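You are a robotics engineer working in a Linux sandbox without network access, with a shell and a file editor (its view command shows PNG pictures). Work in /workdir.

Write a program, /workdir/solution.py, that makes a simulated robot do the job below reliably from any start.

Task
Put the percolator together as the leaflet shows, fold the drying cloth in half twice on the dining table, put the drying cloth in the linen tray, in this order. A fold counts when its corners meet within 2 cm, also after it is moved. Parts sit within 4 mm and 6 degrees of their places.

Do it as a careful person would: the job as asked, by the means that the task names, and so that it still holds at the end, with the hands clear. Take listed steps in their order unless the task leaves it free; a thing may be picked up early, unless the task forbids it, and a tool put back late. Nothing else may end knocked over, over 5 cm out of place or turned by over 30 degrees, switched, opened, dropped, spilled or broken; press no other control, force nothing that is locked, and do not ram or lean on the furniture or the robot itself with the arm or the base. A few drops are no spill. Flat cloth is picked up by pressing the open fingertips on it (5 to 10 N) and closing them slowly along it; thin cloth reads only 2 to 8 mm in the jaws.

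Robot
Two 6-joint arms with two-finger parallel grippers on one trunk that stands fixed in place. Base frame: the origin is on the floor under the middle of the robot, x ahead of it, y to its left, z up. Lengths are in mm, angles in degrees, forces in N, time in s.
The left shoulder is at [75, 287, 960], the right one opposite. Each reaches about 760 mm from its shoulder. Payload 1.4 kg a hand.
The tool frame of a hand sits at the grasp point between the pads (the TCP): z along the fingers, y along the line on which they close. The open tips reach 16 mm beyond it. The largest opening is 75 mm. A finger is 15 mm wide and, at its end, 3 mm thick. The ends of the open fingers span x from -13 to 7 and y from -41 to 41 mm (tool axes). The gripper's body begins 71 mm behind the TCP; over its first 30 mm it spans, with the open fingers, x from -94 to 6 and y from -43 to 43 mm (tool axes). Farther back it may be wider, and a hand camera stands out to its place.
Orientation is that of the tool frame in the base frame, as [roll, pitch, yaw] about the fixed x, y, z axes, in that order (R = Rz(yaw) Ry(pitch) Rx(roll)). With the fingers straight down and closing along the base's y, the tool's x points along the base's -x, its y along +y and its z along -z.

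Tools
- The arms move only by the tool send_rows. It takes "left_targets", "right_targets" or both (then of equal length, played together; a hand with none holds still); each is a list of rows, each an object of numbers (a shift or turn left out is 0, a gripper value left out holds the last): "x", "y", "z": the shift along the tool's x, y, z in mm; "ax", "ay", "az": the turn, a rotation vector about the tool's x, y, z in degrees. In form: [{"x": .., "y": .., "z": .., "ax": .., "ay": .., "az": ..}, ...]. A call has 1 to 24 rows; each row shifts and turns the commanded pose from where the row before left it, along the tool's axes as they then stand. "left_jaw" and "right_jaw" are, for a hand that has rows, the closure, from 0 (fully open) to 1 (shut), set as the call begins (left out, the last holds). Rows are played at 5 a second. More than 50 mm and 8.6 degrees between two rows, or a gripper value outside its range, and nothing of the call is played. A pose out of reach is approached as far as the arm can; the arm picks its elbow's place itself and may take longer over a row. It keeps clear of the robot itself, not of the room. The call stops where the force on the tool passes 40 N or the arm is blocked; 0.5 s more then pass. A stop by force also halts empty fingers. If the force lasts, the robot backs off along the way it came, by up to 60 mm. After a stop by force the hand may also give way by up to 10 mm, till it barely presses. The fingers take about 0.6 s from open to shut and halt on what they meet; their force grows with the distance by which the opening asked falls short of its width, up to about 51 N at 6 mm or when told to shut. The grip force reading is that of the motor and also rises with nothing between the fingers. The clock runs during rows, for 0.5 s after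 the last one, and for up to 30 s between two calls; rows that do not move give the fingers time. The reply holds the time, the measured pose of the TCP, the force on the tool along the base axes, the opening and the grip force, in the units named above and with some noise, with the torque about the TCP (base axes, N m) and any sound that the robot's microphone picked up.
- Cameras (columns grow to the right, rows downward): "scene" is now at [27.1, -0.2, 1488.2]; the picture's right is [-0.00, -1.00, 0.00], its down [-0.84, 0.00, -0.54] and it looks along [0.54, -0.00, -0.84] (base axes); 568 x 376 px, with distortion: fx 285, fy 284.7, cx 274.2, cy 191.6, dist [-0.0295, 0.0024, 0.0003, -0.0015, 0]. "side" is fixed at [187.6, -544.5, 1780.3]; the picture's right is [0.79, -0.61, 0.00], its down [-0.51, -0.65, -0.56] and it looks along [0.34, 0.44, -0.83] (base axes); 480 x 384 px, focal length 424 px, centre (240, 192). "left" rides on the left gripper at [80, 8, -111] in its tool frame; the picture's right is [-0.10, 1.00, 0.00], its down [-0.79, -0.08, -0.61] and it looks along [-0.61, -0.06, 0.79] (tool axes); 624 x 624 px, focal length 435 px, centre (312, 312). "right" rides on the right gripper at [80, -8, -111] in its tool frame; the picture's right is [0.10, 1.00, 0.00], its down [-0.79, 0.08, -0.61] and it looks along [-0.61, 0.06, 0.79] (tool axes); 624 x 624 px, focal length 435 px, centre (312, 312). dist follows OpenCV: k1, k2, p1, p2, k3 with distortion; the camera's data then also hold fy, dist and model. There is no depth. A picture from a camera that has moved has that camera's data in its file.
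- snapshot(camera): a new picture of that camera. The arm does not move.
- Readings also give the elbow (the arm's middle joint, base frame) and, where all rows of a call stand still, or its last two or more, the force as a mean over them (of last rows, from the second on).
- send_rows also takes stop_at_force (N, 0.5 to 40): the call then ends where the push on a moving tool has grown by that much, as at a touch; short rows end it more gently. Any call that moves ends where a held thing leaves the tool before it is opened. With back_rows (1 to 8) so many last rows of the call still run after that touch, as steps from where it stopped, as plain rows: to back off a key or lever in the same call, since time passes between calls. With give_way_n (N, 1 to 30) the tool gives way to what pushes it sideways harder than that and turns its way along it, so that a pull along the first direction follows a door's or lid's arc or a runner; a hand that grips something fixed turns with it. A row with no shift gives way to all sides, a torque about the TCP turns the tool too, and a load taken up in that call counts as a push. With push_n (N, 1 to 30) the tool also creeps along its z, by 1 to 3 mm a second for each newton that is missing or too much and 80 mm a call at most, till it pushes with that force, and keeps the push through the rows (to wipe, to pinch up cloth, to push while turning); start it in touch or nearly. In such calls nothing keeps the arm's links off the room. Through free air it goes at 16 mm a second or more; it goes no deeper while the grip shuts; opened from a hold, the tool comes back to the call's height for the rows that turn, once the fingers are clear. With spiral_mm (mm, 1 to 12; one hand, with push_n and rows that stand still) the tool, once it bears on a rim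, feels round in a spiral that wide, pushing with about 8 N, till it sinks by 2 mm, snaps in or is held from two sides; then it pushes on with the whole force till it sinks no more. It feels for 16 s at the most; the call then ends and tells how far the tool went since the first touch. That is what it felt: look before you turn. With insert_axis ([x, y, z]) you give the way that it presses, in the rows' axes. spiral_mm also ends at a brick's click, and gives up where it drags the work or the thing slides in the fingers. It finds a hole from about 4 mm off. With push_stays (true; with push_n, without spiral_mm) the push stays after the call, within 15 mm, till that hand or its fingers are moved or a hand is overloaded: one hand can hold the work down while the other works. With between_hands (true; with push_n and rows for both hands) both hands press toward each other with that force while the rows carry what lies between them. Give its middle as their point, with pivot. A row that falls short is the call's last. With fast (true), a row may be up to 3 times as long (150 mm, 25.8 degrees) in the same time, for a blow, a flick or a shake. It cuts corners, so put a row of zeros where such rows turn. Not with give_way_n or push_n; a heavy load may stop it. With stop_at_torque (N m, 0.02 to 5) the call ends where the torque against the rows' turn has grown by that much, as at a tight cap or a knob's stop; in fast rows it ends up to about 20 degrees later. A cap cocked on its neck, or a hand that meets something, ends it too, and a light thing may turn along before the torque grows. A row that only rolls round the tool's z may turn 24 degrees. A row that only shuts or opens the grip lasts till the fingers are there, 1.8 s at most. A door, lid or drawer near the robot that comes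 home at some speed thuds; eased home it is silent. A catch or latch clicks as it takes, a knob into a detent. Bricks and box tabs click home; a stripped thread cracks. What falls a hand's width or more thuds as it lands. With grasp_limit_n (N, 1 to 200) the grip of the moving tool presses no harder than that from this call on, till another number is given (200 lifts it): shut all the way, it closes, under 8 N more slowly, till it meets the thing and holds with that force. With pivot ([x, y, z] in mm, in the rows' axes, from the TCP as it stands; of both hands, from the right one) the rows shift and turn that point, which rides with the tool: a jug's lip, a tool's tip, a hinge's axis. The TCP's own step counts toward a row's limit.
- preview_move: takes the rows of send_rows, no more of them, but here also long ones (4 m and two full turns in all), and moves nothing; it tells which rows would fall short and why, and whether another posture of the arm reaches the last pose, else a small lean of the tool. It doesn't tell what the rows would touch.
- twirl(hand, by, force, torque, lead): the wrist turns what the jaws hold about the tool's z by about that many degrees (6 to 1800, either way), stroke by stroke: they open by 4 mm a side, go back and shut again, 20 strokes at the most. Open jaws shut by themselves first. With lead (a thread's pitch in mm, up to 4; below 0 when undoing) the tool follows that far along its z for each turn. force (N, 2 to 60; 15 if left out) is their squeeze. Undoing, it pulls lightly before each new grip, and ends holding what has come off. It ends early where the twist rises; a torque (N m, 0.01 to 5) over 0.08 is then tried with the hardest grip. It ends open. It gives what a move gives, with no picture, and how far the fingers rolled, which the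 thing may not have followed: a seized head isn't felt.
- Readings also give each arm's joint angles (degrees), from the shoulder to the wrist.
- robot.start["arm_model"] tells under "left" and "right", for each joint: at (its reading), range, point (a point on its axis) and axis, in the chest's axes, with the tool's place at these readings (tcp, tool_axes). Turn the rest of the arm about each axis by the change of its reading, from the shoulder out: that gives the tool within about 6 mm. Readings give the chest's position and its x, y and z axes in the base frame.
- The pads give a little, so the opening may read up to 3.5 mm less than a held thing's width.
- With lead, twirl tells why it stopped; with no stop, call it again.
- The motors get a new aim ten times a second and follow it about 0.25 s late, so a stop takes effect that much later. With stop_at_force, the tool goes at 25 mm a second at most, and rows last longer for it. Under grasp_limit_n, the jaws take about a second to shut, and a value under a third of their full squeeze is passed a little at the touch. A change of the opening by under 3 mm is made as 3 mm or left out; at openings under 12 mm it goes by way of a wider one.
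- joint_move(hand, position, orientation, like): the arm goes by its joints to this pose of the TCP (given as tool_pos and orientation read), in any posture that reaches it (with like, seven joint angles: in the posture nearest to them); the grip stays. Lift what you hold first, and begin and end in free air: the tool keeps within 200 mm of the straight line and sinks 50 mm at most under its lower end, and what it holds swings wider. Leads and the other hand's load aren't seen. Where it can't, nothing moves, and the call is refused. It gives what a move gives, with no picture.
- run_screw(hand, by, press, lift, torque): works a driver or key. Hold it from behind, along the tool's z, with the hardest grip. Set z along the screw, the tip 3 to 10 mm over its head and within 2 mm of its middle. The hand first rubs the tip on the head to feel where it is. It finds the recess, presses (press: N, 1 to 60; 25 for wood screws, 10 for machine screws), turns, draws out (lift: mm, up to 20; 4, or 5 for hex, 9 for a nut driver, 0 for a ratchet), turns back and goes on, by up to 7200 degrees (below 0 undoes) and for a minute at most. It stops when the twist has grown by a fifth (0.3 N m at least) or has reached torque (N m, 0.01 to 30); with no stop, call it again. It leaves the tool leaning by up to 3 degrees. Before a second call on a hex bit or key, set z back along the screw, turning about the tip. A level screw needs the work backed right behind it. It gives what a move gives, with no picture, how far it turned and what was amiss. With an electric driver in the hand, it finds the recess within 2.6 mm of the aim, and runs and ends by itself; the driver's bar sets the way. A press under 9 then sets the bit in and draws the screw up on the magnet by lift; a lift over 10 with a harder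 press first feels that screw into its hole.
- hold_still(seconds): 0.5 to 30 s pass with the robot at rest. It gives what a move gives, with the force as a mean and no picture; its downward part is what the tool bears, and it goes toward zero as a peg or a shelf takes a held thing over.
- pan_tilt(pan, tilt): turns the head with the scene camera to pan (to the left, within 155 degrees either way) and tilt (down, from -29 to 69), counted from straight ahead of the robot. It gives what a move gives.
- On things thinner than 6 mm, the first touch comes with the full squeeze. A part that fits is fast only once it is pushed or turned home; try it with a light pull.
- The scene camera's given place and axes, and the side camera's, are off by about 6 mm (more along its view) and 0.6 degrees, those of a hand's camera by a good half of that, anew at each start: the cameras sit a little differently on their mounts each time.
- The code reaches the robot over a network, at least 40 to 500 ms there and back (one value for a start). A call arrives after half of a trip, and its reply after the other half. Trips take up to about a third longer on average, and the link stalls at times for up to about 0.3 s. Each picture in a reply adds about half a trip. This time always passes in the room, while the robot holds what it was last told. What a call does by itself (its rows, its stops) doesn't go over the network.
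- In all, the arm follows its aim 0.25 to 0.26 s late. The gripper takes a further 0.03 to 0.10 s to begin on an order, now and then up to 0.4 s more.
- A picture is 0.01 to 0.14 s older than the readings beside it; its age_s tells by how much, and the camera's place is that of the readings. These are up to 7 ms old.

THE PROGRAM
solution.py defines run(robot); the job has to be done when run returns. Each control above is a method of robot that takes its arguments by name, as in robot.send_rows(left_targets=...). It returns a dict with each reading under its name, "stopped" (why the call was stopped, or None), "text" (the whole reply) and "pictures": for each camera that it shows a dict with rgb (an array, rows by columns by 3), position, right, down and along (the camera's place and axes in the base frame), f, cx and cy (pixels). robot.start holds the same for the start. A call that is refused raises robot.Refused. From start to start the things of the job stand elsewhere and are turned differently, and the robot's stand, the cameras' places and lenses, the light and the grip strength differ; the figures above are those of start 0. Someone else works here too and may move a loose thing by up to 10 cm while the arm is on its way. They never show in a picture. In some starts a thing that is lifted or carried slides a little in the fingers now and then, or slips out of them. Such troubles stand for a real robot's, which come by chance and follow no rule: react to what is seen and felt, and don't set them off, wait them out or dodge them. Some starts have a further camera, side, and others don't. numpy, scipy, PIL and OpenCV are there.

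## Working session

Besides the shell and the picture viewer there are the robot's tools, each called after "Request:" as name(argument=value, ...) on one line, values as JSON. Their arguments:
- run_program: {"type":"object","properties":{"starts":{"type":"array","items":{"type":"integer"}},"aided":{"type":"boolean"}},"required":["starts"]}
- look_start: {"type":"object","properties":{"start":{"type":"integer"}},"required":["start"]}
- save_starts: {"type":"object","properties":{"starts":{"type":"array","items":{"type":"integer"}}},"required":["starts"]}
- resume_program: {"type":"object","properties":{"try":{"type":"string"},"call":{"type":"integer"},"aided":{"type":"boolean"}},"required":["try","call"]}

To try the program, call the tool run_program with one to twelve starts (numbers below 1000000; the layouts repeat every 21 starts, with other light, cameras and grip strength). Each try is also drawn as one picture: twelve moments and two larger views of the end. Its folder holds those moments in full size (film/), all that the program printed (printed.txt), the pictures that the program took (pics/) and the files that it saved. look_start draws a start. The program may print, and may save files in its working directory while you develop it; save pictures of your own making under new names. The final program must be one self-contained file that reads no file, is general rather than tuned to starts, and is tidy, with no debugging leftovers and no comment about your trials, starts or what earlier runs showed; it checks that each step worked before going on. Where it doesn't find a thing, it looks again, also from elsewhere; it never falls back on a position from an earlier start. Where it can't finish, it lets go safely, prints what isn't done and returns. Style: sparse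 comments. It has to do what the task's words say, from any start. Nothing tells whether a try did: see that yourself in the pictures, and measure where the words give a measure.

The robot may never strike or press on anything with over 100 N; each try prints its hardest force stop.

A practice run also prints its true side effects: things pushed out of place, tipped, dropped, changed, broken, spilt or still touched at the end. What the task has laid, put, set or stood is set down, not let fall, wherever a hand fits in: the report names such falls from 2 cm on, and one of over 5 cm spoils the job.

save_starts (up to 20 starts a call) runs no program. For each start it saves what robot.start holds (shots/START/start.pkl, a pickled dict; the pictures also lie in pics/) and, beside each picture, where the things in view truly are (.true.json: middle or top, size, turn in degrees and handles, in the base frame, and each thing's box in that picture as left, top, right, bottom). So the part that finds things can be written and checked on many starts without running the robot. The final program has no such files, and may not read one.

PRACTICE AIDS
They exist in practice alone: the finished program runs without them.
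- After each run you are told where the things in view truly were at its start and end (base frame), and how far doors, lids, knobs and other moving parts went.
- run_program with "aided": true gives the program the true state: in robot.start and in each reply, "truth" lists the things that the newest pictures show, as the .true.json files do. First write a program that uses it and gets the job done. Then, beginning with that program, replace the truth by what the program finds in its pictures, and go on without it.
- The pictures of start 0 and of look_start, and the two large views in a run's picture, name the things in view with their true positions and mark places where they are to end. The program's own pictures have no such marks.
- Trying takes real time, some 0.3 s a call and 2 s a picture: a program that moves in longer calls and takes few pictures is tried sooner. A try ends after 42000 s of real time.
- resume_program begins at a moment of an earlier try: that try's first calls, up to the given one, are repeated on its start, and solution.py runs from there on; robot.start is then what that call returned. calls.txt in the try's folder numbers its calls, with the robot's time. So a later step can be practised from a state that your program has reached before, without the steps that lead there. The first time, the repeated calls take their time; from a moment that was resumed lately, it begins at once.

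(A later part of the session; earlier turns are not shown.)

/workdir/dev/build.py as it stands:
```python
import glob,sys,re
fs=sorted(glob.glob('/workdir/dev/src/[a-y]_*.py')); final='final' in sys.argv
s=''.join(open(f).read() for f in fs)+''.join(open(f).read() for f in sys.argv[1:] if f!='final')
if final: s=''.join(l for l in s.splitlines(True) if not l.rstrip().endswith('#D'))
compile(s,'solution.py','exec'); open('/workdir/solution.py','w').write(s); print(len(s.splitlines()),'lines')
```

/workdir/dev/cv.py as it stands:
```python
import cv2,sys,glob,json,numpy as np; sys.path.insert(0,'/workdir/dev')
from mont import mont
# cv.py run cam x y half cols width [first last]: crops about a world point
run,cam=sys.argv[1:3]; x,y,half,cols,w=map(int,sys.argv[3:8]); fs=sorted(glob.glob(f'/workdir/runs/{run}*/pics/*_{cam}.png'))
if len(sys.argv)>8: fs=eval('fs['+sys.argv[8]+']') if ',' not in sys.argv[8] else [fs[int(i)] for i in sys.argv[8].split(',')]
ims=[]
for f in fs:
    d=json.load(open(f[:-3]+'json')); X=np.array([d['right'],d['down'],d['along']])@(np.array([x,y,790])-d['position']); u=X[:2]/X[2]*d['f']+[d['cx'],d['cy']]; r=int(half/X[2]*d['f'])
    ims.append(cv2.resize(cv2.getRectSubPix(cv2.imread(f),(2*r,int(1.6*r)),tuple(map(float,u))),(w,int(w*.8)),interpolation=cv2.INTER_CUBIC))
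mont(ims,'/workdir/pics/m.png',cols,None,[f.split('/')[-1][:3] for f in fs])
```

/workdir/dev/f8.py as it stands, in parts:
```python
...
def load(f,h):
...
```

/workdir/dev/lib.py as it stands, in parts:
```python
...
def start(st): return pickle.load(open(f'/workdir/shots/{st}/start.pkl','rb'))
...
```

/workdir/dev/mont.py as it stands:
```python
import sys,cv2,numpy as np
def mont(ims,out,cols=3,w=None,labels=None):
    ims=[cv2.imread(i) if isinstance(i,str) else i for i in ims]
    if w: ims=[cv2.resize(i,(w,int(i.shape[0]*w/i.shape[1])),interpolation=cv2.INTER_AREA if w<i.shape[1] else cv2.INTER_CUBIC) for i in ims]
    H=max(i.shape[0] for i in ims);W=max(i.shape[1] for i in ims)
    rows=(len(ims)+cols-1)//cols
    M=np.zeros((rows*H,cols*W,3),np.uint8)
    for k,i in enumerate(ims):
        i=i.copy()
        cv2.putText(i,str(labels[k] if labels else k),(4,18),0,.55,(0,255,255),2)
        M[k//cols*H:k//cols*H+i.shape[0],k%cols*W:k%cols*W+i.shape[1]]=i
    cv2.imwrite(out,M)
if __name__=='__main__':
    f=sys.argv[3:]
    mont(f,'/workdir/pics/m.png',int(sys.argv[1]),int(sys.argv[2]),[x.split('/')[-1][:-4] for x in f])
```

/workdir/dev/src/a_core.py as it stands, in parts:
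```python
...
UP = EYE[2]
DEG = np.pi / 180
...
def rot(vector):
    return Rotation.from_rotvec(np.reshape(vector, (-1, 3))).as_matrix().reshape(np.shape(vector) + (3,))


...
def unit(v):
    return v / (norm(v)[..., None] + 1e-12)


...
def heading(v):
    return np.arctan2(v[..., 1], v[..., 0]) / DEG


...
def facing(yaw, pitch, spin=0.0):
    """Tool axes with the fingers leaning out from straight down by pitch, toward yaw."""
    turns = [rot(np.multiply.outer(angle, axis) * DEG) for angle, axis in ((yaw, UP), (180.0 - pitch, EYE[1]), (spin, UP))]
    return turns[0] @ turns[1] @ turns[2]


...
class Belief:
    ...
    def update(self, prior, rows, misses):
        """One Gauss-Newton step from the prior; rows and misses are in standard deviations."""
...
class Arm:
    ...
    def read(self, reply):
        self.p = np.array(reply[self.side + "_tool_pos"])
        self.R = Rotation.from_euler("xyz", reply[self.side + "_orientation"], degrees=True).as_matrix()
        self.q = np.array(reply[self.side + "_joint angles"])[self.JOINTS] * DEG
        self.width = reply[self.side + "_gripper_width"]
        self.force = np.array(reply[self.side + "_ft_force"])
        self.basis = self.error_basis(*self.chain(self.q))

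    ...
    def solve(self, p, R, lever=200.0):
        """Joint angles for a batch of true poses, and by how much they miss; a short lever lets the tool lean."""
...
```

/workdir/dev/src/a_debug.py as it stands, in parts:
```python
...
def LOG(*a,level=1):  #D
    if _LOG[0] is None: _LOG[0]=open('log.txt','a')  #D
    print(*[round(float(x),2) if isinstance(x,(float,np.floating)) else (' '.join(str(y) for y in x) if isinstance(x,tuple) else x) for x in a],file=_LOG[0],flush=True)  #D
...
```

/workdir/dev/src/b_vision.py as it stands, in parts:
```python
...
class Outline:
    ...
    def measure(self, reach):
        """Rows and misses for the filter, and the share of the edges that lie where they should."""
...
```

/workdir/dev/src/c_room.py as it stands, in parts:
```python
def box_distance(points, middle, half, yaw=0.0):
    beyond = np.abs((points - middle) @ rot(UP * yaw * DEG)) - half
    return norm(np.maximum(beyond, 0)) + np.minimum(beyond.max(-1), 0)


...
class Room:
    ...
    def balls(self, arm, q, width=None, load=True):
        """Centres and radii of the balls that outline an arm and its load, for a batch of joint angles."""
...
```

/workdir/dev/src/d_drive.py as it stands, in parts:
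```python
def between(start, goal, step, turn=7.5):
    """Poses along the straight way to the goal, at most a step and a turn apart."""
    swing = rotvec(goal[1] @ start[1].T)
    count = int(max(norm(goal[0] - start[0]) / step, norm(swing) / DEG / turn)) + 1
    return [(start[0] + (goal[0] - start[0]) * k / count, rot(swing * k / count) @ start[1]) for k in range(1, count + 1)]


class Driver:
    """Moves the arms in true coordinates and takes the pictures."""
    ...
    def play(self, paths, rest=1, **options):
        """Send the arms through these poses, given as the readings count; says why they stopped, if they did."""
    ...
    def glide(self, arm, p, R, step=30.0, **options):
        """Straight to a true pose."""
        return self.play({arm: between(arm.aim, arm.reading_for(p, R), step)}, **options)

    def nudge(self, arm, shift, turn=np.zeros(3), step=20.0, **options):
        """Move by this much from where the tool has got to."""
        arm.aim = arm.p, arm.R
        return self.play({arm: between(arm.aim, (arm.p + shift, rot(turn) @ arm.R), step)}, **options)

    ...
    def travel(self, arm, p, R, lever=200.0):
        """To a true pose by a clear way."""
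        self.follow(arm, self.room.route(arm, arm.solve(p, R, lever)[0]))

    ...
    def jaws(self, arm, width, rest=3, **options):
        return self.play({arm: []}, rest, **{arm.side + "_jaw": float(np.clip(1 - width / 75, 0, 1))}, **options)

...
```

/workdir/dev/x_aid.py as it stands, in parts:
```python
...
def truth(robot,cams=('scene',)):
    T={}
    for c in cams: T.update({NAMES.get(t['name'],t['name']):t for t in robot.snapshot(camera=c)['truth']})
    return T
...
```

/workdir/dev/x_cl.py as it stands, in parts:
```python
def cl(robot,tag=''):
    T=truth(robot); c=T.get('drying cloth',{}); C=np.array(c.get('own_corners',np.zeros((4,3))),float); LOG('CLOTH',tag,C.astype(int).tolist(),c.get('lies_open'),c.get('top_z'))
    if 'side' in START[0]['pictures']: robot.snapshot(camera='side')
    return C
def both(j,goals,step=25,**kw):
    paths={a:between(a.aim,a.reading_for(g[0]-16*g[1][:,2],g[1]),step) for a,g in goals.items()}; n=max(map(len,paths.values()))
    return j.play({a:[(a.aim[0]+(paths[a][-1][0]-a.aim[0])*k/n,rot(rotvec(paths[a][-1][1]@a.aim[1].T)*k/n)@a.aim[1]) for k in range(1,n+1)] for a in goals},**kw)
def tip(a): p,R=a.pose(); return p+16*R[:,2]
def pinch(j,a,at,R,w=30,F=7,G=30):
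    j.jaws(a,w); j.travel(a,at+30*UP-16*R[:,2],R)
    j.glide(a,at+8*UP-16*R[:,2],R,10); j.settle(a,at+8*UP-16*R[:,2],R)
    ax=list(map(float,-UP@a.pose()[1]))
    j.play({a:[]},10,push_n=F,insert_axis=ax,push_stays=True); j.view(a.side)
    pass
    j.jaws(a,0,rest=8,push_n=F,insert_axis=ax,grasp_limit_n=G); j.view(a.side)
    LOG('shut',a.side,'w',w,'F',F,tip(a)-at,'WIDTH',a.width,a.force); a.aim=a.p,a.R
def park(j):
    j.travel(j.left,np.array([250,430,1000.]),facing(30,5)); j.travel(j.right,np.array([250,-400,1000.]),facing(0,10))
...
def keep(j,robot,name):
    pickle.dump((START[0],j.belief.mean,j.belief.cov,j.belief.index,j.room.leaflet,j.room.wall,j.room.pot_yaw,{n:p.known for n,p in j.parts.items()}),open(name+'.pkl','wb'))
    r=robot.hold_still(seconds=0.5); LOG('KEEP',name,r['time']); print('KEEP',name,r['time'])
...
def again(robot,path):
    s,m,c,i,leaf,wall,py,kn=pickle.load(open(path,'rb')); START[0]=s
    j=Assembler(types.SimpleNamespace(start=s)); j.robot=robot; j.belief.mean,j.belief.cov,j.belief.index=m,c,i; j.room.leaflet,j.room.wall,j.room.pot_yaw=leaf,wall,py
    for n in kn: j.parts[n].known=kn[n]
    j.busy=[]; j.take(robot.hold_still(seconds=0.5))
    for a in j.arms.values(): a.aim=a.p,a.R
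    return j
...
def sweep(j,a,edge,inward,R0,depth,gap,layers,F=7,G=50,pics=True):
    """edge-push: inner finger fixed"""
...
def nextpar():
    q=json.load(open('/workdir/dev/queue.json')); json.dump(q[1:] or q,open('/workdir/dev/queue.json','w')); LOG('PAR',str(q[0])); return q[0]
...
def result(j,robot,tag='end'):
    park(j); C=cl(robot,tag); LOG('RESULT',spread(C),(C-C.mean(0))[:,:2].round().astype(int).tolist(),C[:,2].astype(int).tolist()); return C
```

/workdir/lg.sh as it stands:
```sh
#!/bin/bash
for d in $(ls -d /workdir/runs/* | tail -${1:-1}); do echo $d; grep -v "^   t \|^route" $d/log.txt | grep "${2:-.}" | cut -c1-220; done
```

```bash
cd /workdir && ./lg.sh 3 "PAR\|STEP\|^at"; python3 dev/mont.py 6 260 $(for r in $(ls -d runs/* | tail -3); do ls $r/pics/*left.png | tail -6; done)
```

```text
/workdir/runs/034_start2
PAR {'d': 20, 'w': 74, 'F': 14, 'stop': 30, 'lift': 10}
STEP miss 0.0
at [ 1.6  -2.43  1.67] [-0.7  1.2 11.8] -0.37
STEP 54 54.3 [ 14  14 -11 -11] [10 11  7  7] [ 1.9 -2.6  1.4] -0.4
STEP 34 35.1 [ 24  26 -24 -24] [17 19 14 15] [ 2.9 -3.6  1.2] -0.6
STEP 24 22.5 [ 24  30 -29 -30] [17 21 16 17] [ 3.1 -1.7  1.7] -0.3
STEP 14 12.3 [ 21  33 -32 -33] [18 24 17 17] [ 2.4 -0.9  6.4] -0.3
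STEP 0 3.6 [ 20  32 -45 -33] [18 24 33 19] [ 2.8 -2.4  6.4] -0.8
STEP up 3.6 [172 158 163 164] [70 69 78 66] [-100  -75   76   89] [751 752 751 751]
STEP up 3.6 [194 168 179 185] [72 67 73 49] [-23 -20   4 -12] [752 778 767 753]
/workdir/runs/035_start2
PAR {'d': 20, 'w': 74, 'F': 14, 'pitch': 42}
STEP miss 0.01
at [25.64 -9.31  4.03] [-3.1  1.   9.7] -1.16
STEP 54 54.0 [ -9  -9 -13 -14] [-2 -1 13 12] [ 32.9 -11.6   3.8] -1.8
STEP 34 33.9 [-21 -21 -27 -27] [-5 -4 24 24] [ 38.3 -15.2   3.3] -2.8
STEP 24 25.2 [-28 -28 -34 -35] [-6 -5 31 30] [ 43.  -19.1   3.6] -4.1
STEP 14 14.4 [-35 -35 -43 -44] [-7 -6 37 36] [ 44.9 -21.1   3.2] -4.9
STEP 0 0.0 [-45 -45 -58 -58] [-10  -9  48  47] [ 50.5 -24.9   1.9] -6.2
STEP up 0.0 [247 239 174 172] [ 9  9 60 60] [-240 -233  154  151] [751 753 753 751]
STEP up 0.0 [292 285 238 238] [29 29 81 81] [-240 -233  154  151] [751 753 753 751]
/workdir/runs/036_start2
PAR {'d': 12, 'w': 74, 'F': 14, 'pitch': 30, 'spin': 180}
STEP miss 64.45
at [ -6.81 -16.72   2.42] [-2.2  1.3  8.5] 0.07
STEP 54 54.3 [ 7  7 -7 -8] [10 11 -1  0] [ -3.6 -18.    2.1] -0.1
STEP 34 32.4 [  8  10 -21 -21] [4 5 2 3] [ -0.4 -23.6   3.6] 0.9
STEP 24 22.2 [ 10  14 -25 -25] [1 2 4 5] [  0.5 -22.7   2.8] 0.9
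STEP 14 12.6 [  8  16 -32 -32] [-2  1  5  6] [  1.9 -25.1   3.3] 2.1
STEP 0 3.3 [ 14  25 -40 -35] [ 1  6 11  6] [  2.9 -26.6   3. ] 2.7
STEP up 3.3 [165 150 189 191] [17 21 21 15] [-164 -148  188  190] [751 753 752 751]
STEP up 3.3 [165 150 189 191] [17 22 22 16] [-164 -148  188  190] [751 753 752 751]
```

View /workdir/pics/m.png

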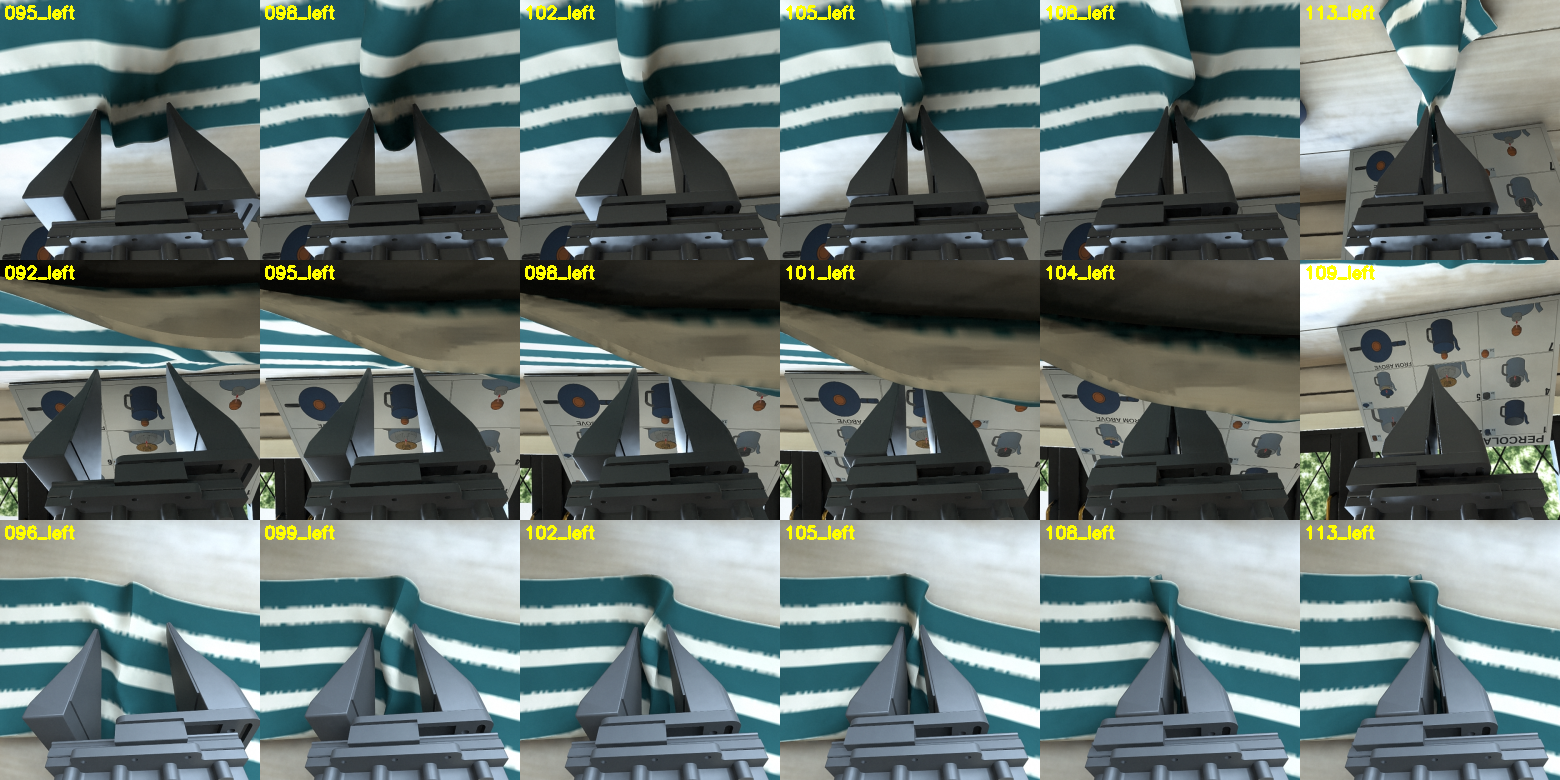

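```bash
cd /workdir; grep "^   t" runs/035_start2/log.txt | sed -n '3,10p' | cut -c1-150; tail -22 runs/035_start2/calls.txt | cut -c1-200 | head -12; ls runs/035_start2/film; python3 dev/mont.py 4 390 $(ls runs/035_start2/film/* | tail -8)
```

```text
   t 86.2  l [415.2  35.6 797.8] [ 1.2 -1.1  0.2] 74.4
   t 87.6  l [414.7  36.5 778.6] [-0.1  0.2  0.5] 74.4
   t 88.6  l [412.5  36.5 774. ] [ 0.2 -0.8 -0.3] 74.4
   t 91.6  l [436.8  27.1 766.5] [-3.1  1.   9.7] 74.4
   t 93.5  l [443.7  24.8 765.9] [-2.3  2.5 12.3] 54.0
   t 95.6  l [448.9  21.4 765.2] [-3.1  2.2 12.8] 33.9
   t 97.9  l [453.5  17.6 765.3] [-3.3  2.3 13.2] 25.2
   t 100.0  l [455.2  15.7 764.6] [-2.8  1.7 12.7] 14.4
71 91.7 s snapshot
72 93.5 s send_rows
73 93.6 s snapshot
74 93.7 s snapshot
75 95.6 s send_rows
76 95.7 s snapshot
77 95.8 s snapshot
78 97.9 s send_rows
79 98.0 s snapshot
80 98.2 s snapshot
81 100.0 s send_rows
82 100.1 s snapshot
00_78s.png
01_81s.png
02_86s.png
03_92s.png
04_92s.png
05_94s.png
06_98s.png
07_100s.png
08_103s.png
09_105s.png
10_107s.png
11_107s.png
```

View /workdir/pics/m.png

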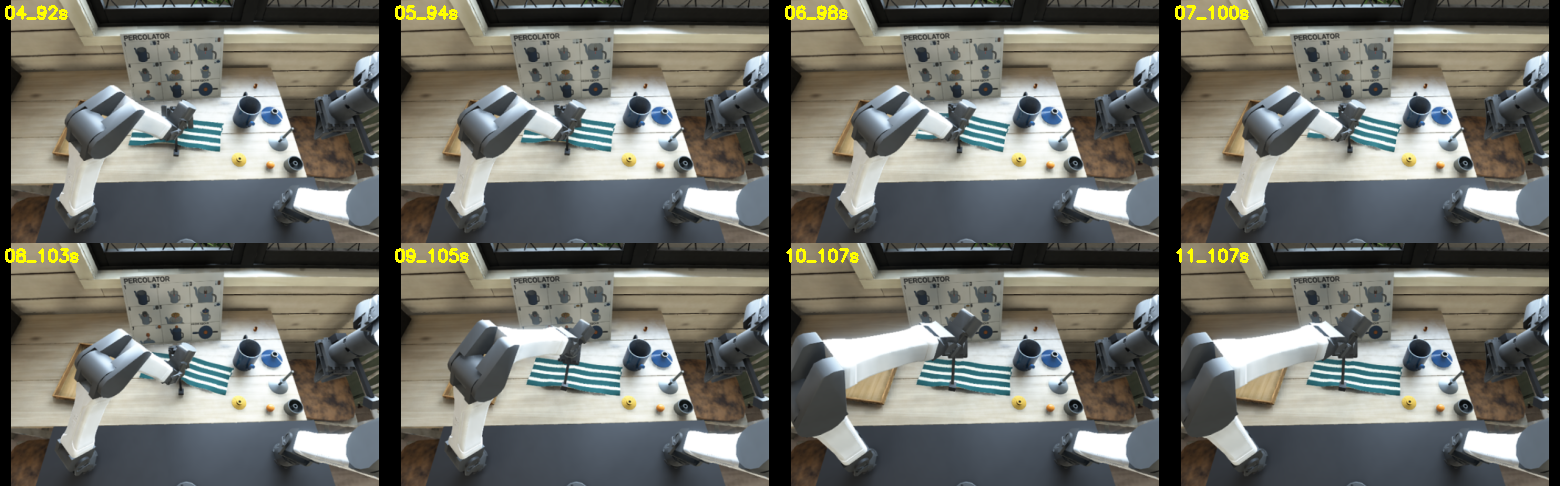

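```bash
cd /workdir
cat dev/lib.py; python3 - <<'EOF'
import pickle,numpy as np,json,glob
s=pickle.load(open('shots/2/start.pkl','rb'))
print(s['arm_model']['right']['range'],s['arm_model']['left']['range'])
for k in range(21):
    T={}
    for f in glob.glob(f'shots/{k}/**/*scene*.true.json',recursive=True):
        d=json.load(open(f)); d=d if isinstance(d,list) else d.get('things',d)
        T.update({t['name']:t for t in d})
    c=np.array(T['drying cloth']['own_corners']); tr=T.get('linen tray',{})
    print(k,c.mean(0)[:2].round(),'table',T['dining table']['top'][:2],'pot',T['coffee pot']['centre'][:2],'tray',tr.get('top',[0,0])[:2],round(tr.get('yaw',0)+90))
EOF
```

```text
import glob,pickle,json,sys,time
for _f in sorted(glob.glob('/workdir/dev/src/[a-y]_*.py')): exec(compile(open(_f).read(),_f,'exec'))
sys.path.insert(0,'/workdir/dev')
from mont import mont
np.set_printoptions(suppress=True,precision=2,linewidth=170)
NAMES={'coffee pot':'pot','pump stem':'stem','copper spring':'spring','coffee filter cup':'cup','spreader plate':'plate','coffee pot lid':'lid','amber knob':'knob'}
def things(st):
    T={}
    for f in glob.glob(f'/workdir/shots/{st}/pics/*.true.json'):
        for t in json.load(open(f))['things']: T[NAMES.get(t['name'],t['name'])]=t
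    return T
def start(st): return pickle.load(open(f'/workdir/shots/{st}/start.pkl','rb'))
def draw(view,bodies,covers,k=1):
    im=cv2.resize(view.rgb[...,::-1],None,fx=k,fy=k,interpolation=cv2.INTER_CUBIC)
    for b in bodies:
        o=Outline(view,b,covers if b.name!='fingers' else [])
        if len(o.points):
            for x in o.projected()[0]: cv2.circle(im,tuple(np.int32(((x+.5)*k-.5)*16)),10,(0,0,255),-1,shift=4)
    return im
[[-148.0, 173.0], [-88.0, 118.0], [0.0, 0.0], [2.0, 175.0], [-88.0, 88.0], [2.0, 178.0], [-118.0, 118.0]] [[-148.0, 173.0], [-88.0, 118.0], [0.0, 0.0], [2.0, 175.0], [-88.0, 88.0], [2.0, 178.0], [-118.0, 118.0]]
0 [490.  41.] table [571.0, 30.0] pot [544.0, -252.0] tray [539.0, 421.0] -8
1 [443.  35.] table [571.0, 30.0] pot [507.0, -254.0] tray [465.0, 404.0] 16
2 [372.  36.] table [471.0, 30.0] pot [456.0, -267.0] tray [417.0, 411.0] -9
3 [422.  86.] table [521.0, 80.0] pot [438.0, -211.0] tray [541.0, 474.0] 1
4 [455.  40.] table [521.0, 30.0] pot [443.0, -278.0] tray [0, 0] -15
5 [407.  88.] table [521.0, 80.0] pot [438.0, -215.0] tray [425.0, 466.0] 7
6 [472.  36.] table [571.0, 30.0] pot [487.0, -236.0] tray [556.0, 380.0] -6
7 [422.  36.] table [521.0, 30.0] pot [507.0, -241.0] tray [513.0, 429.0] 8
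8 [449. -24.] table [571.0, -20.0] pot [490.0, -292.0] tray [471.0, 368.0] 6
9 [448.  40.] table [521.0, 30.0] pot [454.0, -232.0] tray [528.0, 390.0] 11
10 [426. 116.] table [521.0, 130.0] pot [439.0, -165.0] tray [520.0, 511.0] -3
11 [398. -16.] table [471.0, -20.0] pot [409.0, -320.0] tray [0, 0] -1
12 [411. 120.] table [521.0, 130.0] pot [463.0, -155.0] tray [474.0, 523.0] -6
13 [434. -84.] table [521.0, -70.0] pot [439.0, -365.0] tray [0, 0] -6
14 [408.  -3.] table [521.0, -20.0] pot [443.0, -269.0] tray [0, 0] 8
15 [454. -60.] table [521.0, -70.0] pot [435.0, -353.0] tray [0, 0] -18
16 [502. -28.] table [571.0, -20.0] pot [496.0, -295.0] tray [0, 0] -2
17 [485.  45.] table [571.0, 30.0] pot [499.0, -245.0] tray [508.0, 390.0] -6
18 [450. -10.] table [521.0, -20.0] pot [437.0, -325.0] tray [509.0, 374.0] 9
19 [455. -68.] table [571.0, -70.0] pot [526.0, -344.0] tray [0, 0] -5
20 [472. -14.] table [571.0, -20.0] pot [496.0, -326.0] tray [0, 0] 24
```

```bash
cd /workdir && cat >> dev/x_cl.py <<'EOF'
def corners(robot): return np.array(truth(robot)['drying cloth']['own_corners'],float)
def rel(robot,tag,o,ex,ey):
    C=corners(robot); D=C-o; LOG('STEP',tag,'x',(D@ex).round().astype(int),'y',(D@ey).round().astype(int),'z',C[:,2].astype(int)-750); return C
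def pics(j,*c):
    for n in c: j.robot.snapshot(camera=n)
EOF
cat > dev/x4.py <<'EOF'
def run(robot):
    j=again(robot,'/workdir/runs/020_start2/strip.pkl'); L,Rr=j.left,j.right; P=nextpar()
    C=cl(robot); r,l=C[:2].mean(0),C[2:].mean(0); ey=unit(l-r); ex=np.cross(ey,UP); yaw=heading(ex)
    M=(r+l)/2+P.get('off',0)*ey; M[2]=750; rel(robot,'start',M,ex,ey)
    R={Rr:facing(yaw+90,0),L:facing(yaw-90,0)}
    sweep(j,Rr,M-134*ex,ex,R[Rr],P['dk'],12,2,F=8,pics=False); rel(robot,('K',Rr.width),M,ex,ey); pics(j,'right')
    R[Rr]=rot(-ey*35*DEG)@R[Rr]; at={Rr:np.r_[tip(Rr)[:2],756]}; both(j,{Rr:(at[Rr],R[Rr])})
    C=corners(robot); M2=M+ex*((C.mean(0)-M)@ex)
    w=P['do']+10; j.jaws(L,w); j.travel(L,M2+20*ex+90*UP,R[L]); j.travel=lambda a,p,R,t=j.travel: j.glide(a,p,R)
    sweep(j,L,M2,-ex,R[L],P['do'],10,2,F=8,pics=False); del j.travel; rel(robot,('O',L.width),M,ex,ey); pics(j,'left','side')
    at={a:np.r_[tip(a)[:2],750] for a in R}; LOG('STEP tips',(at[L]-M)@rot(UP*yaw*DEG),(at[Rr]-M)@rot(UP*yaw*DEG))
    R[L]=rot(ey*P['rl']*DEG)@R[L]; R[Rr]=rot(ey*(35-P['rr'])*DEG)@R[Rr]; at[Rr]-=P['pull']*ex
    for dy,dz in((0,100),(0,215),(-100,215),(-40,165),(40,85),(105,14)):
        both(j,{a:(at[a]+dy*ey+dz*UP,R[a]) for a in R}); rel(robot,(dy,dz,L.width,Rr.width),tip(L),ex,ey)
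        if dz==215 and dy or dz in(85,14): pics(j,'side')
    j.play({L:[],Rr:[]},5,left_jaw=.65,right_jaw=.65)
    j.play({a:between(a.aim,(a.aim[0]+70*UP,a.aim[1]),20) for a in R}); j.nudge(L,100*ey+40*UP); j.nudge(Rr,-100*ey+40*UP); result(j,robot)
EOF
python3 dev/build.py dev/x_aid.py dev/x_cl.py dev/x4.py; echo '[{"dk":28,"do":42,"rl":10,"rr":25,"pull":3}]' > dev/queue.json
```

```text
1021 lines
```

Request:
resume_program(try="020_start2", call=62, aided=true)

```text
start 2: the program ran to its end; ended at 153 s after 64 calls; force stops 0; side effects: none; picture: runs/037_start2/film.png
truly, at the start (base frame, mm): coffee pot middle [456.0, -267.0, 807.0], turned -1.0 degrees; pump stem middle [338.0, -400.0, 815.0], turned 165.0 degrees; copper spring middle [645.0, -360.0, 760.0], turned 36.0 degrees; coffee filter cup middle [234.0, -426.0, 770.0], turned -76.0 degrees; spreader plate middle [266.0, -219.0, 757.0], turned 1.0 degrees; coffee pot lid middle [470.0, -401.0, 773.0], turned -155.0 degrees; amber knob middle [236.0, -337.0, 765.0], turned 2.0 degrees; drying cloth middle [375.0, 41.0, 751.0], its own corners [[226.0, -164.0, 751.0], [508.0, -166.0, 751.0], [517.0, 237.0, 751.0], [235.0, 239.0, 751.0]], 100% lying open; dining table top [471.0, 30.0, 750.0], turned -90.0 degrees; linen tray top [417.0, 411.0, 757.0], turned -99.0 degrees; leaflet middle [666.0, 38.0, 883.0], turned -87.0 degrees
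truly, at the end (base frame, mm): coffee pot middle [456.0, -267.0, 807.0], turned -1.0 degrees; pump stem middle [338.0, -400.0, 815.0], turned 165.0 degrees; copper spring middle [645.0, -360.0, 760.0], turned 36.0 degrees; coffee filter cup middle [234.0, -426.0, 770.0], turned -76.0 degrees; spreader plate middle [266.0, -219.0, 757.0], turned 1.0 degrees; coffee pot lid middle [470.0, -401.0, 773.0], turned -155.0 degrees; amber knob middle [236.0, -337.0, 765.0], turned 2.0 degrees; drying cloth middle [381.0, 130.0, 755.0], its own corners [[387.0, -87.0, 751.0], [426.0, -36.0, 751.0], [455.0, 297.0, 752.0], [454.0, 299.0, 751.0]], 46% lying open; dining table top [471.0, 30.0, 750.0], turned -90.0 degrees; linen tray top [417.0, 411.0, 757.0], turned -99.0 degrees; linen tray middle [417.0, 411.0, 765.0], turned -99.0 degrees
```

```bash
cd /workdir && cat > dev/sv.sh <<'EOF'
#!/bin/bash
# sv.sh nside [x y half] : last side crops of the last run
cd /workdir; d=$(ls -d runs/* | tail -1); python3 dev/cv.py ${d:5:3} side ${2:-380} ${3:-40} ${4:-200} ${5:-5} 310 -$1:
EOF
chmod +x dev/sv.sh; ./lg.sh 1 "PAR\|STEP\|RESULT"; dev/sv.sh 5; cp pics/m.png pics/a.png; d=$(ls -d runs/* | tail -1); python3 dev/mont.py 5 310 $(ls $d/pics/*right.png | tail -1) $(ls $d/pics/*left.png | tail -1) $(ls $d/pics/*scene.png | tail -5 | sed -n '1p;3p;5p'); python3 -c "
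import cv2,numpy as np; cv2.imwrite('pics/m.png',np.vstack([cv2.imread('pics/m.png'),cv2.imread('pics/a.png')]))"
```

```text
/workdir/runs/037_start2
PAR {'dk': 28, 'do': 42, 'rl': 10, 'rr': 25, 'pull': 3}
STEP start x [ 1 -1  0  0] y [-204 -198  202  199] z [1 3 3 1]
STEP K 2.1 x [6 5 1 0] y [-200 -194  207  203] z [1 3 3 1]
STEP O 2.1 x [12 10  4  4] y [-184 -175  197  189] z [1 3 3 1]
STEP tips [-42.51   1.68   0.  ] [-85.27   2.97   0.  ]
STEP 0 100 2.1 2.1 x [62 62 53 53] y [-182 -174  191  183] z [1 3 3 1]
STEP 0 215 2.1 2.1 x [67 68 56 56] y [-188 -163  184  177] z [1 3 3 1]
STEP -100 215 2.1 2.1 x [66 68 54 54] y [-188 -161  185  179] z [1 3 3 1]
STEP -40 165 2.1 2.1 x [64 66 54 52] y [-180 -146  182  185] z [1 3 2 1]
STEP 40 85 2.1 2.1 x [65 69 56 53] y [-189 -143  175  178] z [1 3 2 1]
STEP 105 14 2.1 1.8 x [-11  27  49  48] y [-232 -180  154  155] z [1 1 2 1]
RESULT 392 [[-44, -205], [-4, -154], [24, 179], [24, 181]] [751, 751, 752, 751]
```

View /workdir/pics/m.png

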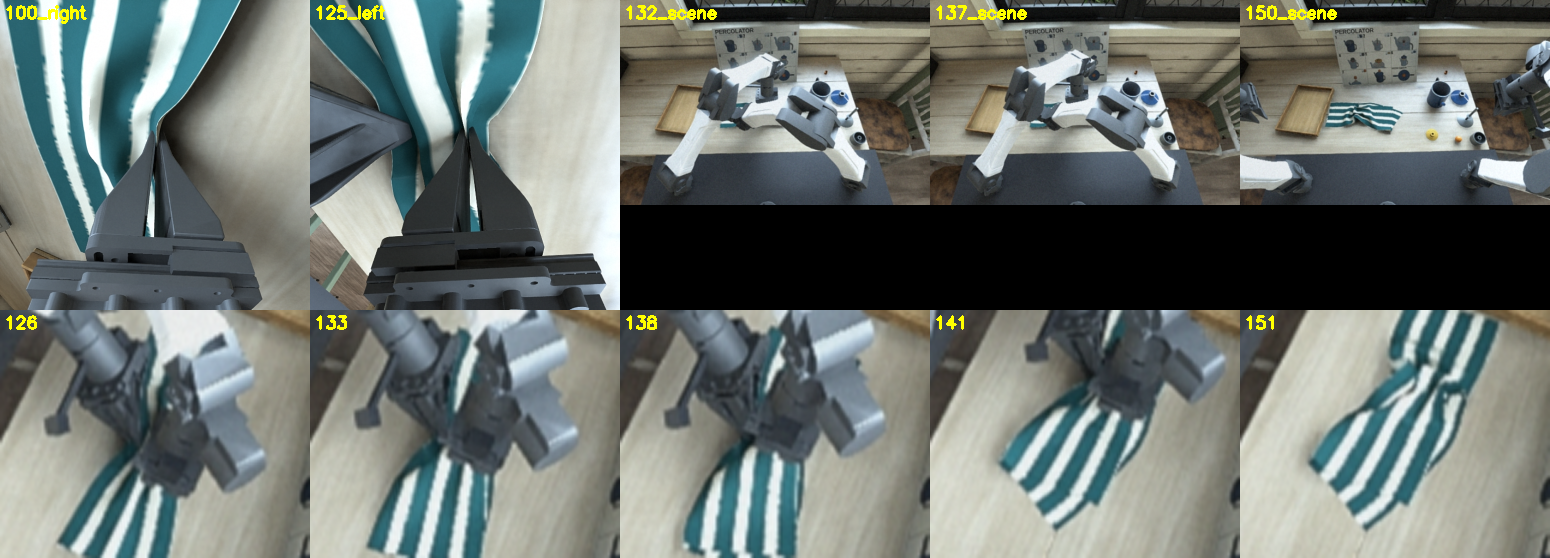

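```bash
cd /workdir && grep -n "step\|pressed\|^   t" runs/037_start2/log.txt | cut -c1-170 | sed -n '6,16p;22,44p'
```

```text
10:   t 89.7  r [316.4  37.4 777.1] [ 0.  -0.3  0.4] 40.2
11:   t 90.7  r [316.3  37.7 777.1] [0.5 0.1 0.7] 40.2
12:   t 93.3  r [316.9  39.5 769. ] [-0.8 -0.2  5.8] 40.2
13:  pressed [-0.28  1.59  1.9 ] [-0.8 -0.2  5.8]
14:   t 94.4  r [316.6  38.3 768.5] [-2.3 -1.3  6.6] 33.3
15:  step 33.5 33.3 [-2.92 -0.08  1.36] [-2.3 -1.3  6.6] 94.4
16:   t 95.6  r [316.   38.5 768.6] [-3.4 -0.2  8.8] 27.6
17:  step 27.0 27.6 [-6.56  0.15  1.44] [-3.4 -0.2  8.8] 95.6
18:   t 97.0  r [318.3  38.2 768.1] [-6.6 -0.7  9.5] 20.7
19:  step 20.5 20.7 [-7.17 -0.01  0.98] [-6.6 -0.7  9.5] 97.0
20:   t 98.4  r [326.4  39.4 768.5] [-4.6  1.4  8.4] 13.2
28:   t 108.6  l [468.5  35.3 846.8] [-2.2 -0.3  0.1] 52.2
29:   t 109.8  l [468.7  35.  846.9] [-0.8  1.2  0. ] 52.2
30:   t 111.0  l [433.1  38.6 802.5] [ 0.1 -0.3  0.8] 52.2
31:   t 112.4  l [433.9  36.9 782.3] [-0.2 -0.6  0.5] 52.2
32:   t 113.3  l [432.1  35.1 776.8] [ 0.1 -0.5  0.4] 52.2
33:   t 114.3  l [432.1  36.2 776.9] [ 0.5  0.9 -0.1] 52.2
34:   t 115.3  l [431.7  35.5 776.7] [ 0.7 -1.1  1.9] 51.9
35:   t 117.9  l [432.2  34.3 770.4] [ 1.1 -2.5  7.6] 51.9
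36:  pressed [ 1.28 -1.45  3.26] [ 1.1 -2.5  7.6]
37:   t 119.3  l [434.   33.9 769.8] [-1.4  0.8  7.3] 44.1
38:  step 45.67 44.1 [ 5.97 -2.19  2.65] [-1.4  0.8  7.3] 119.3
39:   t 120.7  l [433.3  34.2 769.7] [ 0.7 -0.6  8.1] 39.0
40:  step 39.33 39.0 [ 8.35 -1.9   2.51] [ 0.7 -0.6  8.1] 120.7
41:   t 122.1  l [431.2  34.1 769.7] [1.5 0.2 7.7] 31.2
42:  step 33.0 31.2 [ 9.22 -2.08  2.54] [1.5 0.2 7.7] 122.1
43:   t 123.7  l [419.8  35.4 770.3] [2.8 0.9 8.8] 26.7
44:  step 26.67 26.7 [ 0.8  -0.89  3.21] [2.8 0.9 8.8] 123.7
45:   t 124.7  l [416.1  35.9 770.7] [2.8 0.  7.6] 18.9
46:  step 20.33 18.9 [-0.04 -0.45  3.58] [2.8 0.  7.6] 124.7
47:   t 126.2  l [405.4  37.2 770.9] [1.8 0.5 9.5] 14.1
48:  step 14.0 14.1 [-8.17  0.86  3.86] [1.8 0.5 9.5] 126.2
49:   t 128.2  l [404.5  38.1 770.9] [0.9 0.3 8.6] 2.1
50:  step 0 2.1 [-5.21  1.64  4.53] [0.9 0.3 8.6] 128.2
```

```bash
cd /workdir && grep -n "step\|pressed\|^   t" runs/037_start2/log.txt | cut -c1-200 | sed -n '17,21p;45,54p'; tail -30 runs/037_start2/printed.txt | cut -c1-200 | tail -3
```

```text
21:  step 14.0 13.2 [-1.69  1.23  1.43] [-4.6  1.4  8.4] 98.4
22:   t 100.4  r [353.   40.2 767.6] [-1.3  0.1  6. ] 2.1
23:  step 0 2.1 [21.    2.06  1.2 ] [-1.3  0.1  6. ] 100.4
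25:   t 102.0  r [348.7  40.8 766.5] [-2.9 -1.2  6.5] 2.1
26:   t 103.6  l [ 250.9  429.8 1001.4] [-0.2 -0.3  0.1] 52.2
53:   t 129.4  r [348.9  40.8 766.9] [-2.4  0.6  5. ] 2.1 l [398.2  41.6 772.8] [ 3.5 -1.5  2.1] 2.1
55:   t 130.6  r [346.7  33.2 780.7] [ 0.8  2.  -0.9] 2.1 l [393.6  44.3 810.3] [ 1.6 -0.3 -0.2] 2.1
57:   t 131.6  r [346.8  30.2 793.6] [ 0.   0.3 -0.6] 2.1 l [394.4  43.1 814.4] [ 0.6  0.1 -0.4] 2.1
59:   t 132.6  r [346.5  29.5 794.3] [0.4 0.2 0.2] 2.1 l [395.9  35.4 833.8] [-3.3  2.5 -0.6] 2.1
61:   t 133.7  r [346.4  29.4 794. ] [0.1 0.5 0.2] 2.1 l [394.6  43.9 836. ] [ 2.9 -2.8 -0.1] 2.1
63:   t 135.7  r [353.1 145.1 784.7] [-1.2 -2.5  0.3] 1.8 l [405.8 144.5 780.9] [ 0.9  0.  -0.7] 2.1
65:   t 137.8  l [405.5 144.5 780.7] [ 0.4 -0.6 -0.5] 26.1 r [352.7 145.4 783.3] [-0.1  0.6 -0.1] 25.8
66:   t 139.4  r [352.  143.4 854.5] [ 0.3 -0.6  0.8] 25.8 l [404.5 144.  849.7] [ 0.3  0.  -0.8] 26.1
67:   t 141.4  l [406.8 241.9 892.5] [ 0.5 -0.2  0.3] 26.1
68:   t 143.4  r [348.4  45.5 892. ] [-0.6  0.7 -0.2] 25.8
```

```bash
cd /workdir
cat > dev/t4.py <<'EOF'
exec(open('/workdir/dev/lib.py').read())
import types
s=start(2); j=Driver(types.SimpleNamespace(start=s)); L,Rr=j.left,j.right
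def test(a,t,R,w=40):
    q,m=a.solve(np.array(t,float)-16*R[:,2],R); c,r=j.room.balls(a,q,w)
    return f"{m:3.0f}/{(box_distance(c,[0,0,600],[162,470,268])-r).min():3.0f}/{(c[:,2]-r-750)[r>0].min():3.0f}"
print('near rail, right arm: miss/plate/table')
for tilt in(40,50):
  for spin in(90,-90):
    for x in(320,360):
        print(tilt,spin,x,[test(Rr,(x,y,z),facing(0,tilt,spin)) for y in(-160,-80,40,120,220) for z in(770,970)])
print('far rail, left arm')
for tilt in(35,45):
  for yaw in(-180,-150,-130):
    for spin in (90,-90):
        print(tilt,yaw,spin,[test(L,(x,y,770),facing(yaw,tilt,spin)) for x in(380,440) for y in(-80,40,120)])
print('far K left')
for p in (0,15,30): print(p,[test(L,(x,y,z),facing(-90,p)) for x in(450,490) for y in(-80,40,120) for z in(755,970)])
EOF
python3 dev/t4.py
```

```text
near rail, right arm: miss/plate/table
40 90 320 ['  6/ 24/ 57', '  6/150/257', ' 41/ 39/ 57', ' 41/156/257', ' 79/ 36/ 53', ' 79/162/253', ' 96/ 31/ 49', ' 96/162/249', '110/ 23/ 43', '110/158/243']
40 90 360 ['  0/ 55/ 57', '  0/173/257', ' 29/ 67/ 57', ' 29/178/257', ' 66/ 73/ 53', ' 66/185/253', ' 84/ 69/ 50', ' 84/185/250', '100/ 63/ 45', '100/174/245']
40 -90 320 ['  0/ 22/ 57', '  0/149/257', '  0/ 22/ 57', '  0/149/257', '  0/ 22/ 57', '  0/149/257', '  0/ 22/ 57', '  0/149/257', ' 19/ 10/ 46', ' 46/108/217']
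40 -90 360 ['  0/ 55/ 57', '  0/173/257', '  0/ 55/ 57', '  0/173/257', '  0/ 55/ 57', '  0/173/257', '  0/ 55/ 57', '  0/173/257', ' 23/ 40/ 42', ' 49/128/212']
50 90 320 [' 14/  4/ 42', '  6/136/241', ' 38/  5/ 39', ' 38/141/239', ' 71/ 12/ 32', ' 71/142/232', ' 84/  9/ 27', ' 84/138/227', ' 94/ -1/ 21', ' 94/127/221']
50 90 360 ['  0/ 26/ 42', '  0/159/242', ' 25/ 32/ 40', ' 25/163/240', ' 58/ 34/ 34', ' 58/164/234', ' 72/ 32/ 30', ' 72/155/230', ' 84/ 26/ 24', ' 84/145/224']
50 -90 320 ['  0/ -9/ 42', '  0/135/242', '  0/ -9/ 42', '  0/135/242', '  0/ -9/ 42', '  0/135/242', '  0/ -9/ 42', '  0/135/242', ' 13/-17/ 34', ' 34/105/213']
50 -90 360 ['  0/ 26/ 42', '  0/159/242', '  0/ 26/ 42', '  0/159/242', '  0/ 26/ 42', '  0/159/242', '  0/ 26/ 42', '  0/159/242', ' 16/ 18/ 32', ' 36/126/210']
far rail, left arm
35 -180 90 [' 56/185/ 47', ' 13/194/ 63', '  3/198/ 65', ' 75/231/ 49', ' 40/242/ 62', ' 30/246/ 64']
35 -180 -90 [' 77/165/ 75', ' 32/185/ 67', ' 15/192/ 66', ' 96/213/ 74', ' 60/232/ 70', ' 43/239/ 68']
35 -150 90 ['105/196/ 18', ' 63/204/ 40', ' 37/188/ 50', '110/240/ 20', ' 62/243/ 37', ' 34/241/ 50']
35 -150 -90 [' 31/184/ 66', '  1/199/ 65', '  0/199/ 65', ' 63/205/ 37', ' 31/243/ 66', ' 21/249/ 66']
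35 -130 90 ['168/ 85/ 46', '108/189/ 21', ' 80/169/ 33', '149/230/ -1', '105/233/ 19', ' 78/230/ 33']
35 -130 -90 ['  0/185/ 65', '  0/185/ 65', '  0/185/ 65', ' 32/205/ 49', '  3/241/ 65', '  0/245/ 65']
45 -180 90 [' 71/176/ 32', ' 39/184/ 48', ' 31/187/ 49', ' 95/220/ 34', ' 66/231/ 48', ' 59/234/ 50']
45 -180 -90 [' 90/187/ 53', ' 58/175/ 55', ' 43/181/ 53', '117/204/ 63', ' 86/220/ 59', ' 72/227/ 57']
45 -150 90 [' 92/188/  4', ' 47/196/ 26', ' 20/194/ 41', '105/227/  4', ' 58/232/ 22', ' 33/230/ 35']
45 -150 -90 [' 41/181/ 52', ' 19/192/ 51', ' 13/195/ 50', ' 74/199/ 21', ' 49/236/ 53', ' 43/240/ 53']
45 -130 90 ['151/103/  8', ' 84/186/ 11', ' 59/173/ 23', '132/216/-15', ' 87/222/  5', ' 60/221/ 20']
45 -130 -90 ['  3/193/ 50', '  0/196/ 50', '  0/196/ 50', ' 36/210/ 34', ' 43/239/ 52', ' 12/243/ 50']
far K left
0 [' 27/195/ 70', ' 72/250/272', '  0/238/ 87', ' 31/272/285', '  0/242/ 87', ' 15/279/294', ' 45/205/ 58', ' 84/272/265', '  0/257/ 87', ' 45/299/279', '  0/267/ 87', ' 27/311/287']
15 ['  0/223/ 84', ' 39/266/280', '  0/241/ 84', '  7/281/296', '  0/242/ 84', '  0/284/299', ' 15/228/ 73', ' 56/270/244', '  0/262/ 84', ' 23/340/289', '  0/268/ 84', ' 10/317/293']
30 ['  0/224/ 60', '  9/275/265', '  0/236/ 60', '  0/283/275', '  0/242/ 60', '  0/283/275', '  0/244/ 60', ' 27/294/245', '  0/258/ 60', '  0/321/275', '  0/265/ 60', '  0/321/275']
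```

```bash
cd /workdir && cat >> dev/x_cl.py <<'EOF'
def fold1o(j,robot,C,w=62,inset=50,pull=3,roll=15,edge=345,extra=0):
    L,Rr=j.left,j.right
    C=C[np.argsort(C[:,0])]; near=C[:2][np.argsort(C[:2,1])]; far=C[2:][np.argsort(C[2:,1])]
    mid=(near+far)/2; ey=unit(mid[1]-mid[0]); ex=np.cross(ey,UP); yaw=heading(ex)
    R={L:facing(yaw-90,0),Rr:facing(yaw+90,0)}; at={L:mid[1]-inset*ey,Rr:mid[0]+inset*ey}
    for a in(L,Rr): pinch(j,a,at[a],R[a],w)
    at={a:np.r_[tip(a)[:2],751]+pull*ey*-a.mirror for a in at}; x0=edge-47-mid[:,0].mean()
    for dx,dz,r in((0,70,0),(0,140,0),(x0,140,roll),(x0+70,105,roll),(x0+170+extra,8,roll)):
        both(j,{a:(at[a]+dx*ex+dz*UP,rot(ey*r*DEG)@R[a]) for a in at}); rel(robot,(dx,dz),tip(L),ex,ey)
    j.play({L:[],Rr:[]},5,left_jaw=.75,right_jaw=.75)
    j.play({a:between(a.aim,(a.aim[0]+50*UP+10*ex,a.aim[1]),20) for a in at}); park(j); return cl(robot,'fold 1')
EOF
cat > dev/x4.py <<'EOF'
def run(robot):
    j=again(robot,'/workdir/runs/013_start2/flat.pkl'); L,Rr=j.left,j.right; P=nextpar()
    C=cl(robot); fold1o(j,robot,C,**P); keep(j,robot,'strip')
EOF
python3 dev/build.py dev/x_aid.py dev/x_cl.py dev/x4.py; echo '[{"roll":15,"inset":45},{"roll":0,"inset":45}]' > dev/queue.json
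```

```text
1018 lines
```

Request:
resume_program(try="013_start2", call=17, aided=true)

```text
start 2: the program ran to its end; ended at 78 s after 39 calls; force stops 0; side effects: none; picture: runs/038_start2/film.png
truly, at the start (base frame, mm): coffee pot middle [456.0, -267.0, 807.0], turned -1.0 degrees; pump stem middle [338.0, -400.0, 815.0], turned 165.0 degrees; copper spring middle [645.0, -360.0, 760.0], turned 36.0 degrees; coffee filter cup middle [234.0, -426.0, 770.0], turned -76.0 degrees; spreader plate middle [266.0, -219.0, 757.0], turned 1.0 degrees; coffee pot lid middle [470.0, -401.0, 773.0], turned -155.0 degrees; amber knob middle [236.0, -337.0, 765.0], turned 2.0 degrees; drying cloth middle [375.0, 41.0, 751.0], its own corners [[226.0, -164.0, 751.0], [508.0, -166.0, 751.0], [517.0, 237.0, 751.0], [235.0, 239.0, 751.0]], 100% lying open; dining table top [471.0, 30.0, 750.0], turned -90.0 degrees; linen tray top [417.0, 411.0, 757.0], turned -99.0 degrees; leaflet middle [666.0, 38.0, 883.0], turned -87.0 degrees
truly, at the end (base frame, mm): coffee pot middle [456.0, -267.0, 807.0], turned -1.0 degrees; pump stem middle [338.0, -400.0, 815.0], turned 165.0 degrees; copper spring middle [645.0, -360.0, 760.0], turned 36.0 degrees; coffee filter cup middle [234.0, -426.0, 770.0], turned -76.0 degrees; spreader plate middle [266.0, -219.0, 757.0], turned 1.0 degrees; coffee pot lid middle [470.0, -401.0, 773.0], turned -155.0 degrees; amber knob middle [236.0, -337.0, 765.0], turned 2.0 degrees; drying cloth middle [416.0, 43.0, 752.0], its own corners [[344.0, -163.0, 753.0], [348.0, -157.0, 751.0], [360.0, 244.0, 751.0], [355.0, 239.0, 752.0]], 53% lying open; dining table top [471.0, 30.0, 750.0], turned -90.0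 degrees; linen tray top [417.0, 411.0, 757.0], turned -99.0 degrees; linen tray middle [417.0, 411.0, 765.0], turned -99.0 degrees
KEEP strip 77.8
```

Request:
resume_program(try="013_start2", call=17, aided=true)

```text
start 2: the program ran to its end; ended at 78 s after 40 calls; force stops 0; side effects: none; picture: runs/039_start2/film.png
truly, at the start (base frame, mm): coffee pot middle [456.0, -267.0, 807.0], turned -1.0 degrees; pump stem middle [338.0, -400.0, 815.0], turned 165.0 degrees; copper spring middle [645.0, -360.0, 760.0], turned 36.0 degrees; coffee filter cup middle [234.0, -426.0, 770.0], turned -76.0 degrees; spreader plate middle [266.0, -219.0, 757.0], turned 1.0 degrees; coffee pot lid middle [470.0, -401.0, 773.0], turned -155.0 degrees; amber knob middle [236.0, -337.0, 765.0], turned 2.0 degrees; drying cloth middle [375.0, 41.0, 751.0], its own corners [[226.0, -164.0, 751.0], [508.0, -166.0, 751.0], [517.0, 237.0, 751.0], [235.0, 239.0, 751.0]], 100% lying open; dining table top [471.0, 30.0, 750.0], turned -90.0 degrees; linen tray top [417.0, 411.0, 757.0], turned -99.0 degrees; leaflet middle [666.0, 38.0, 883.0], turned -87.0 degrees
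truly, at the end (base frame, mm): coffee pot middle [456.0, -267.0, 807.0], turned -1.0 degrees; pump stem middle [338.0, -400.0, 815.0], turned 165.0 degrees; copper spring middle [645.0, -360.0, 760.0], turned 36.0 degrees; coffee filter cup middle [234.0, -426.0, 770.0], turned -76.0 degrees; spreader plate middle [266.0, -219.0, 757.0], turned 1.0 degrees; coffee pot lid middle [470.0, -401.0, 773.0], turned -155.0 degrees; amber knob middle [236.0, -337.0, 765.0], turned 2.0 degrees; drying cloth middle [415.0, 41.0, 752.0], its own corners [[347.0, -167.0, 753.0], [353.0, -161.0, 751.0], [357.0, 241.0, 751.0], [350.0, 235.0, 752.0]], 54% lying open; dining table top [471.0, 30.0, 750.0], turned -90.0 degrees; linen tray top [417.0, 411.0, 757.0], turned -99.0 degrees; linen tray middle [417.0, 411.0, 765.0], turned -99.0 degrees
KEEP strip 77.8
```

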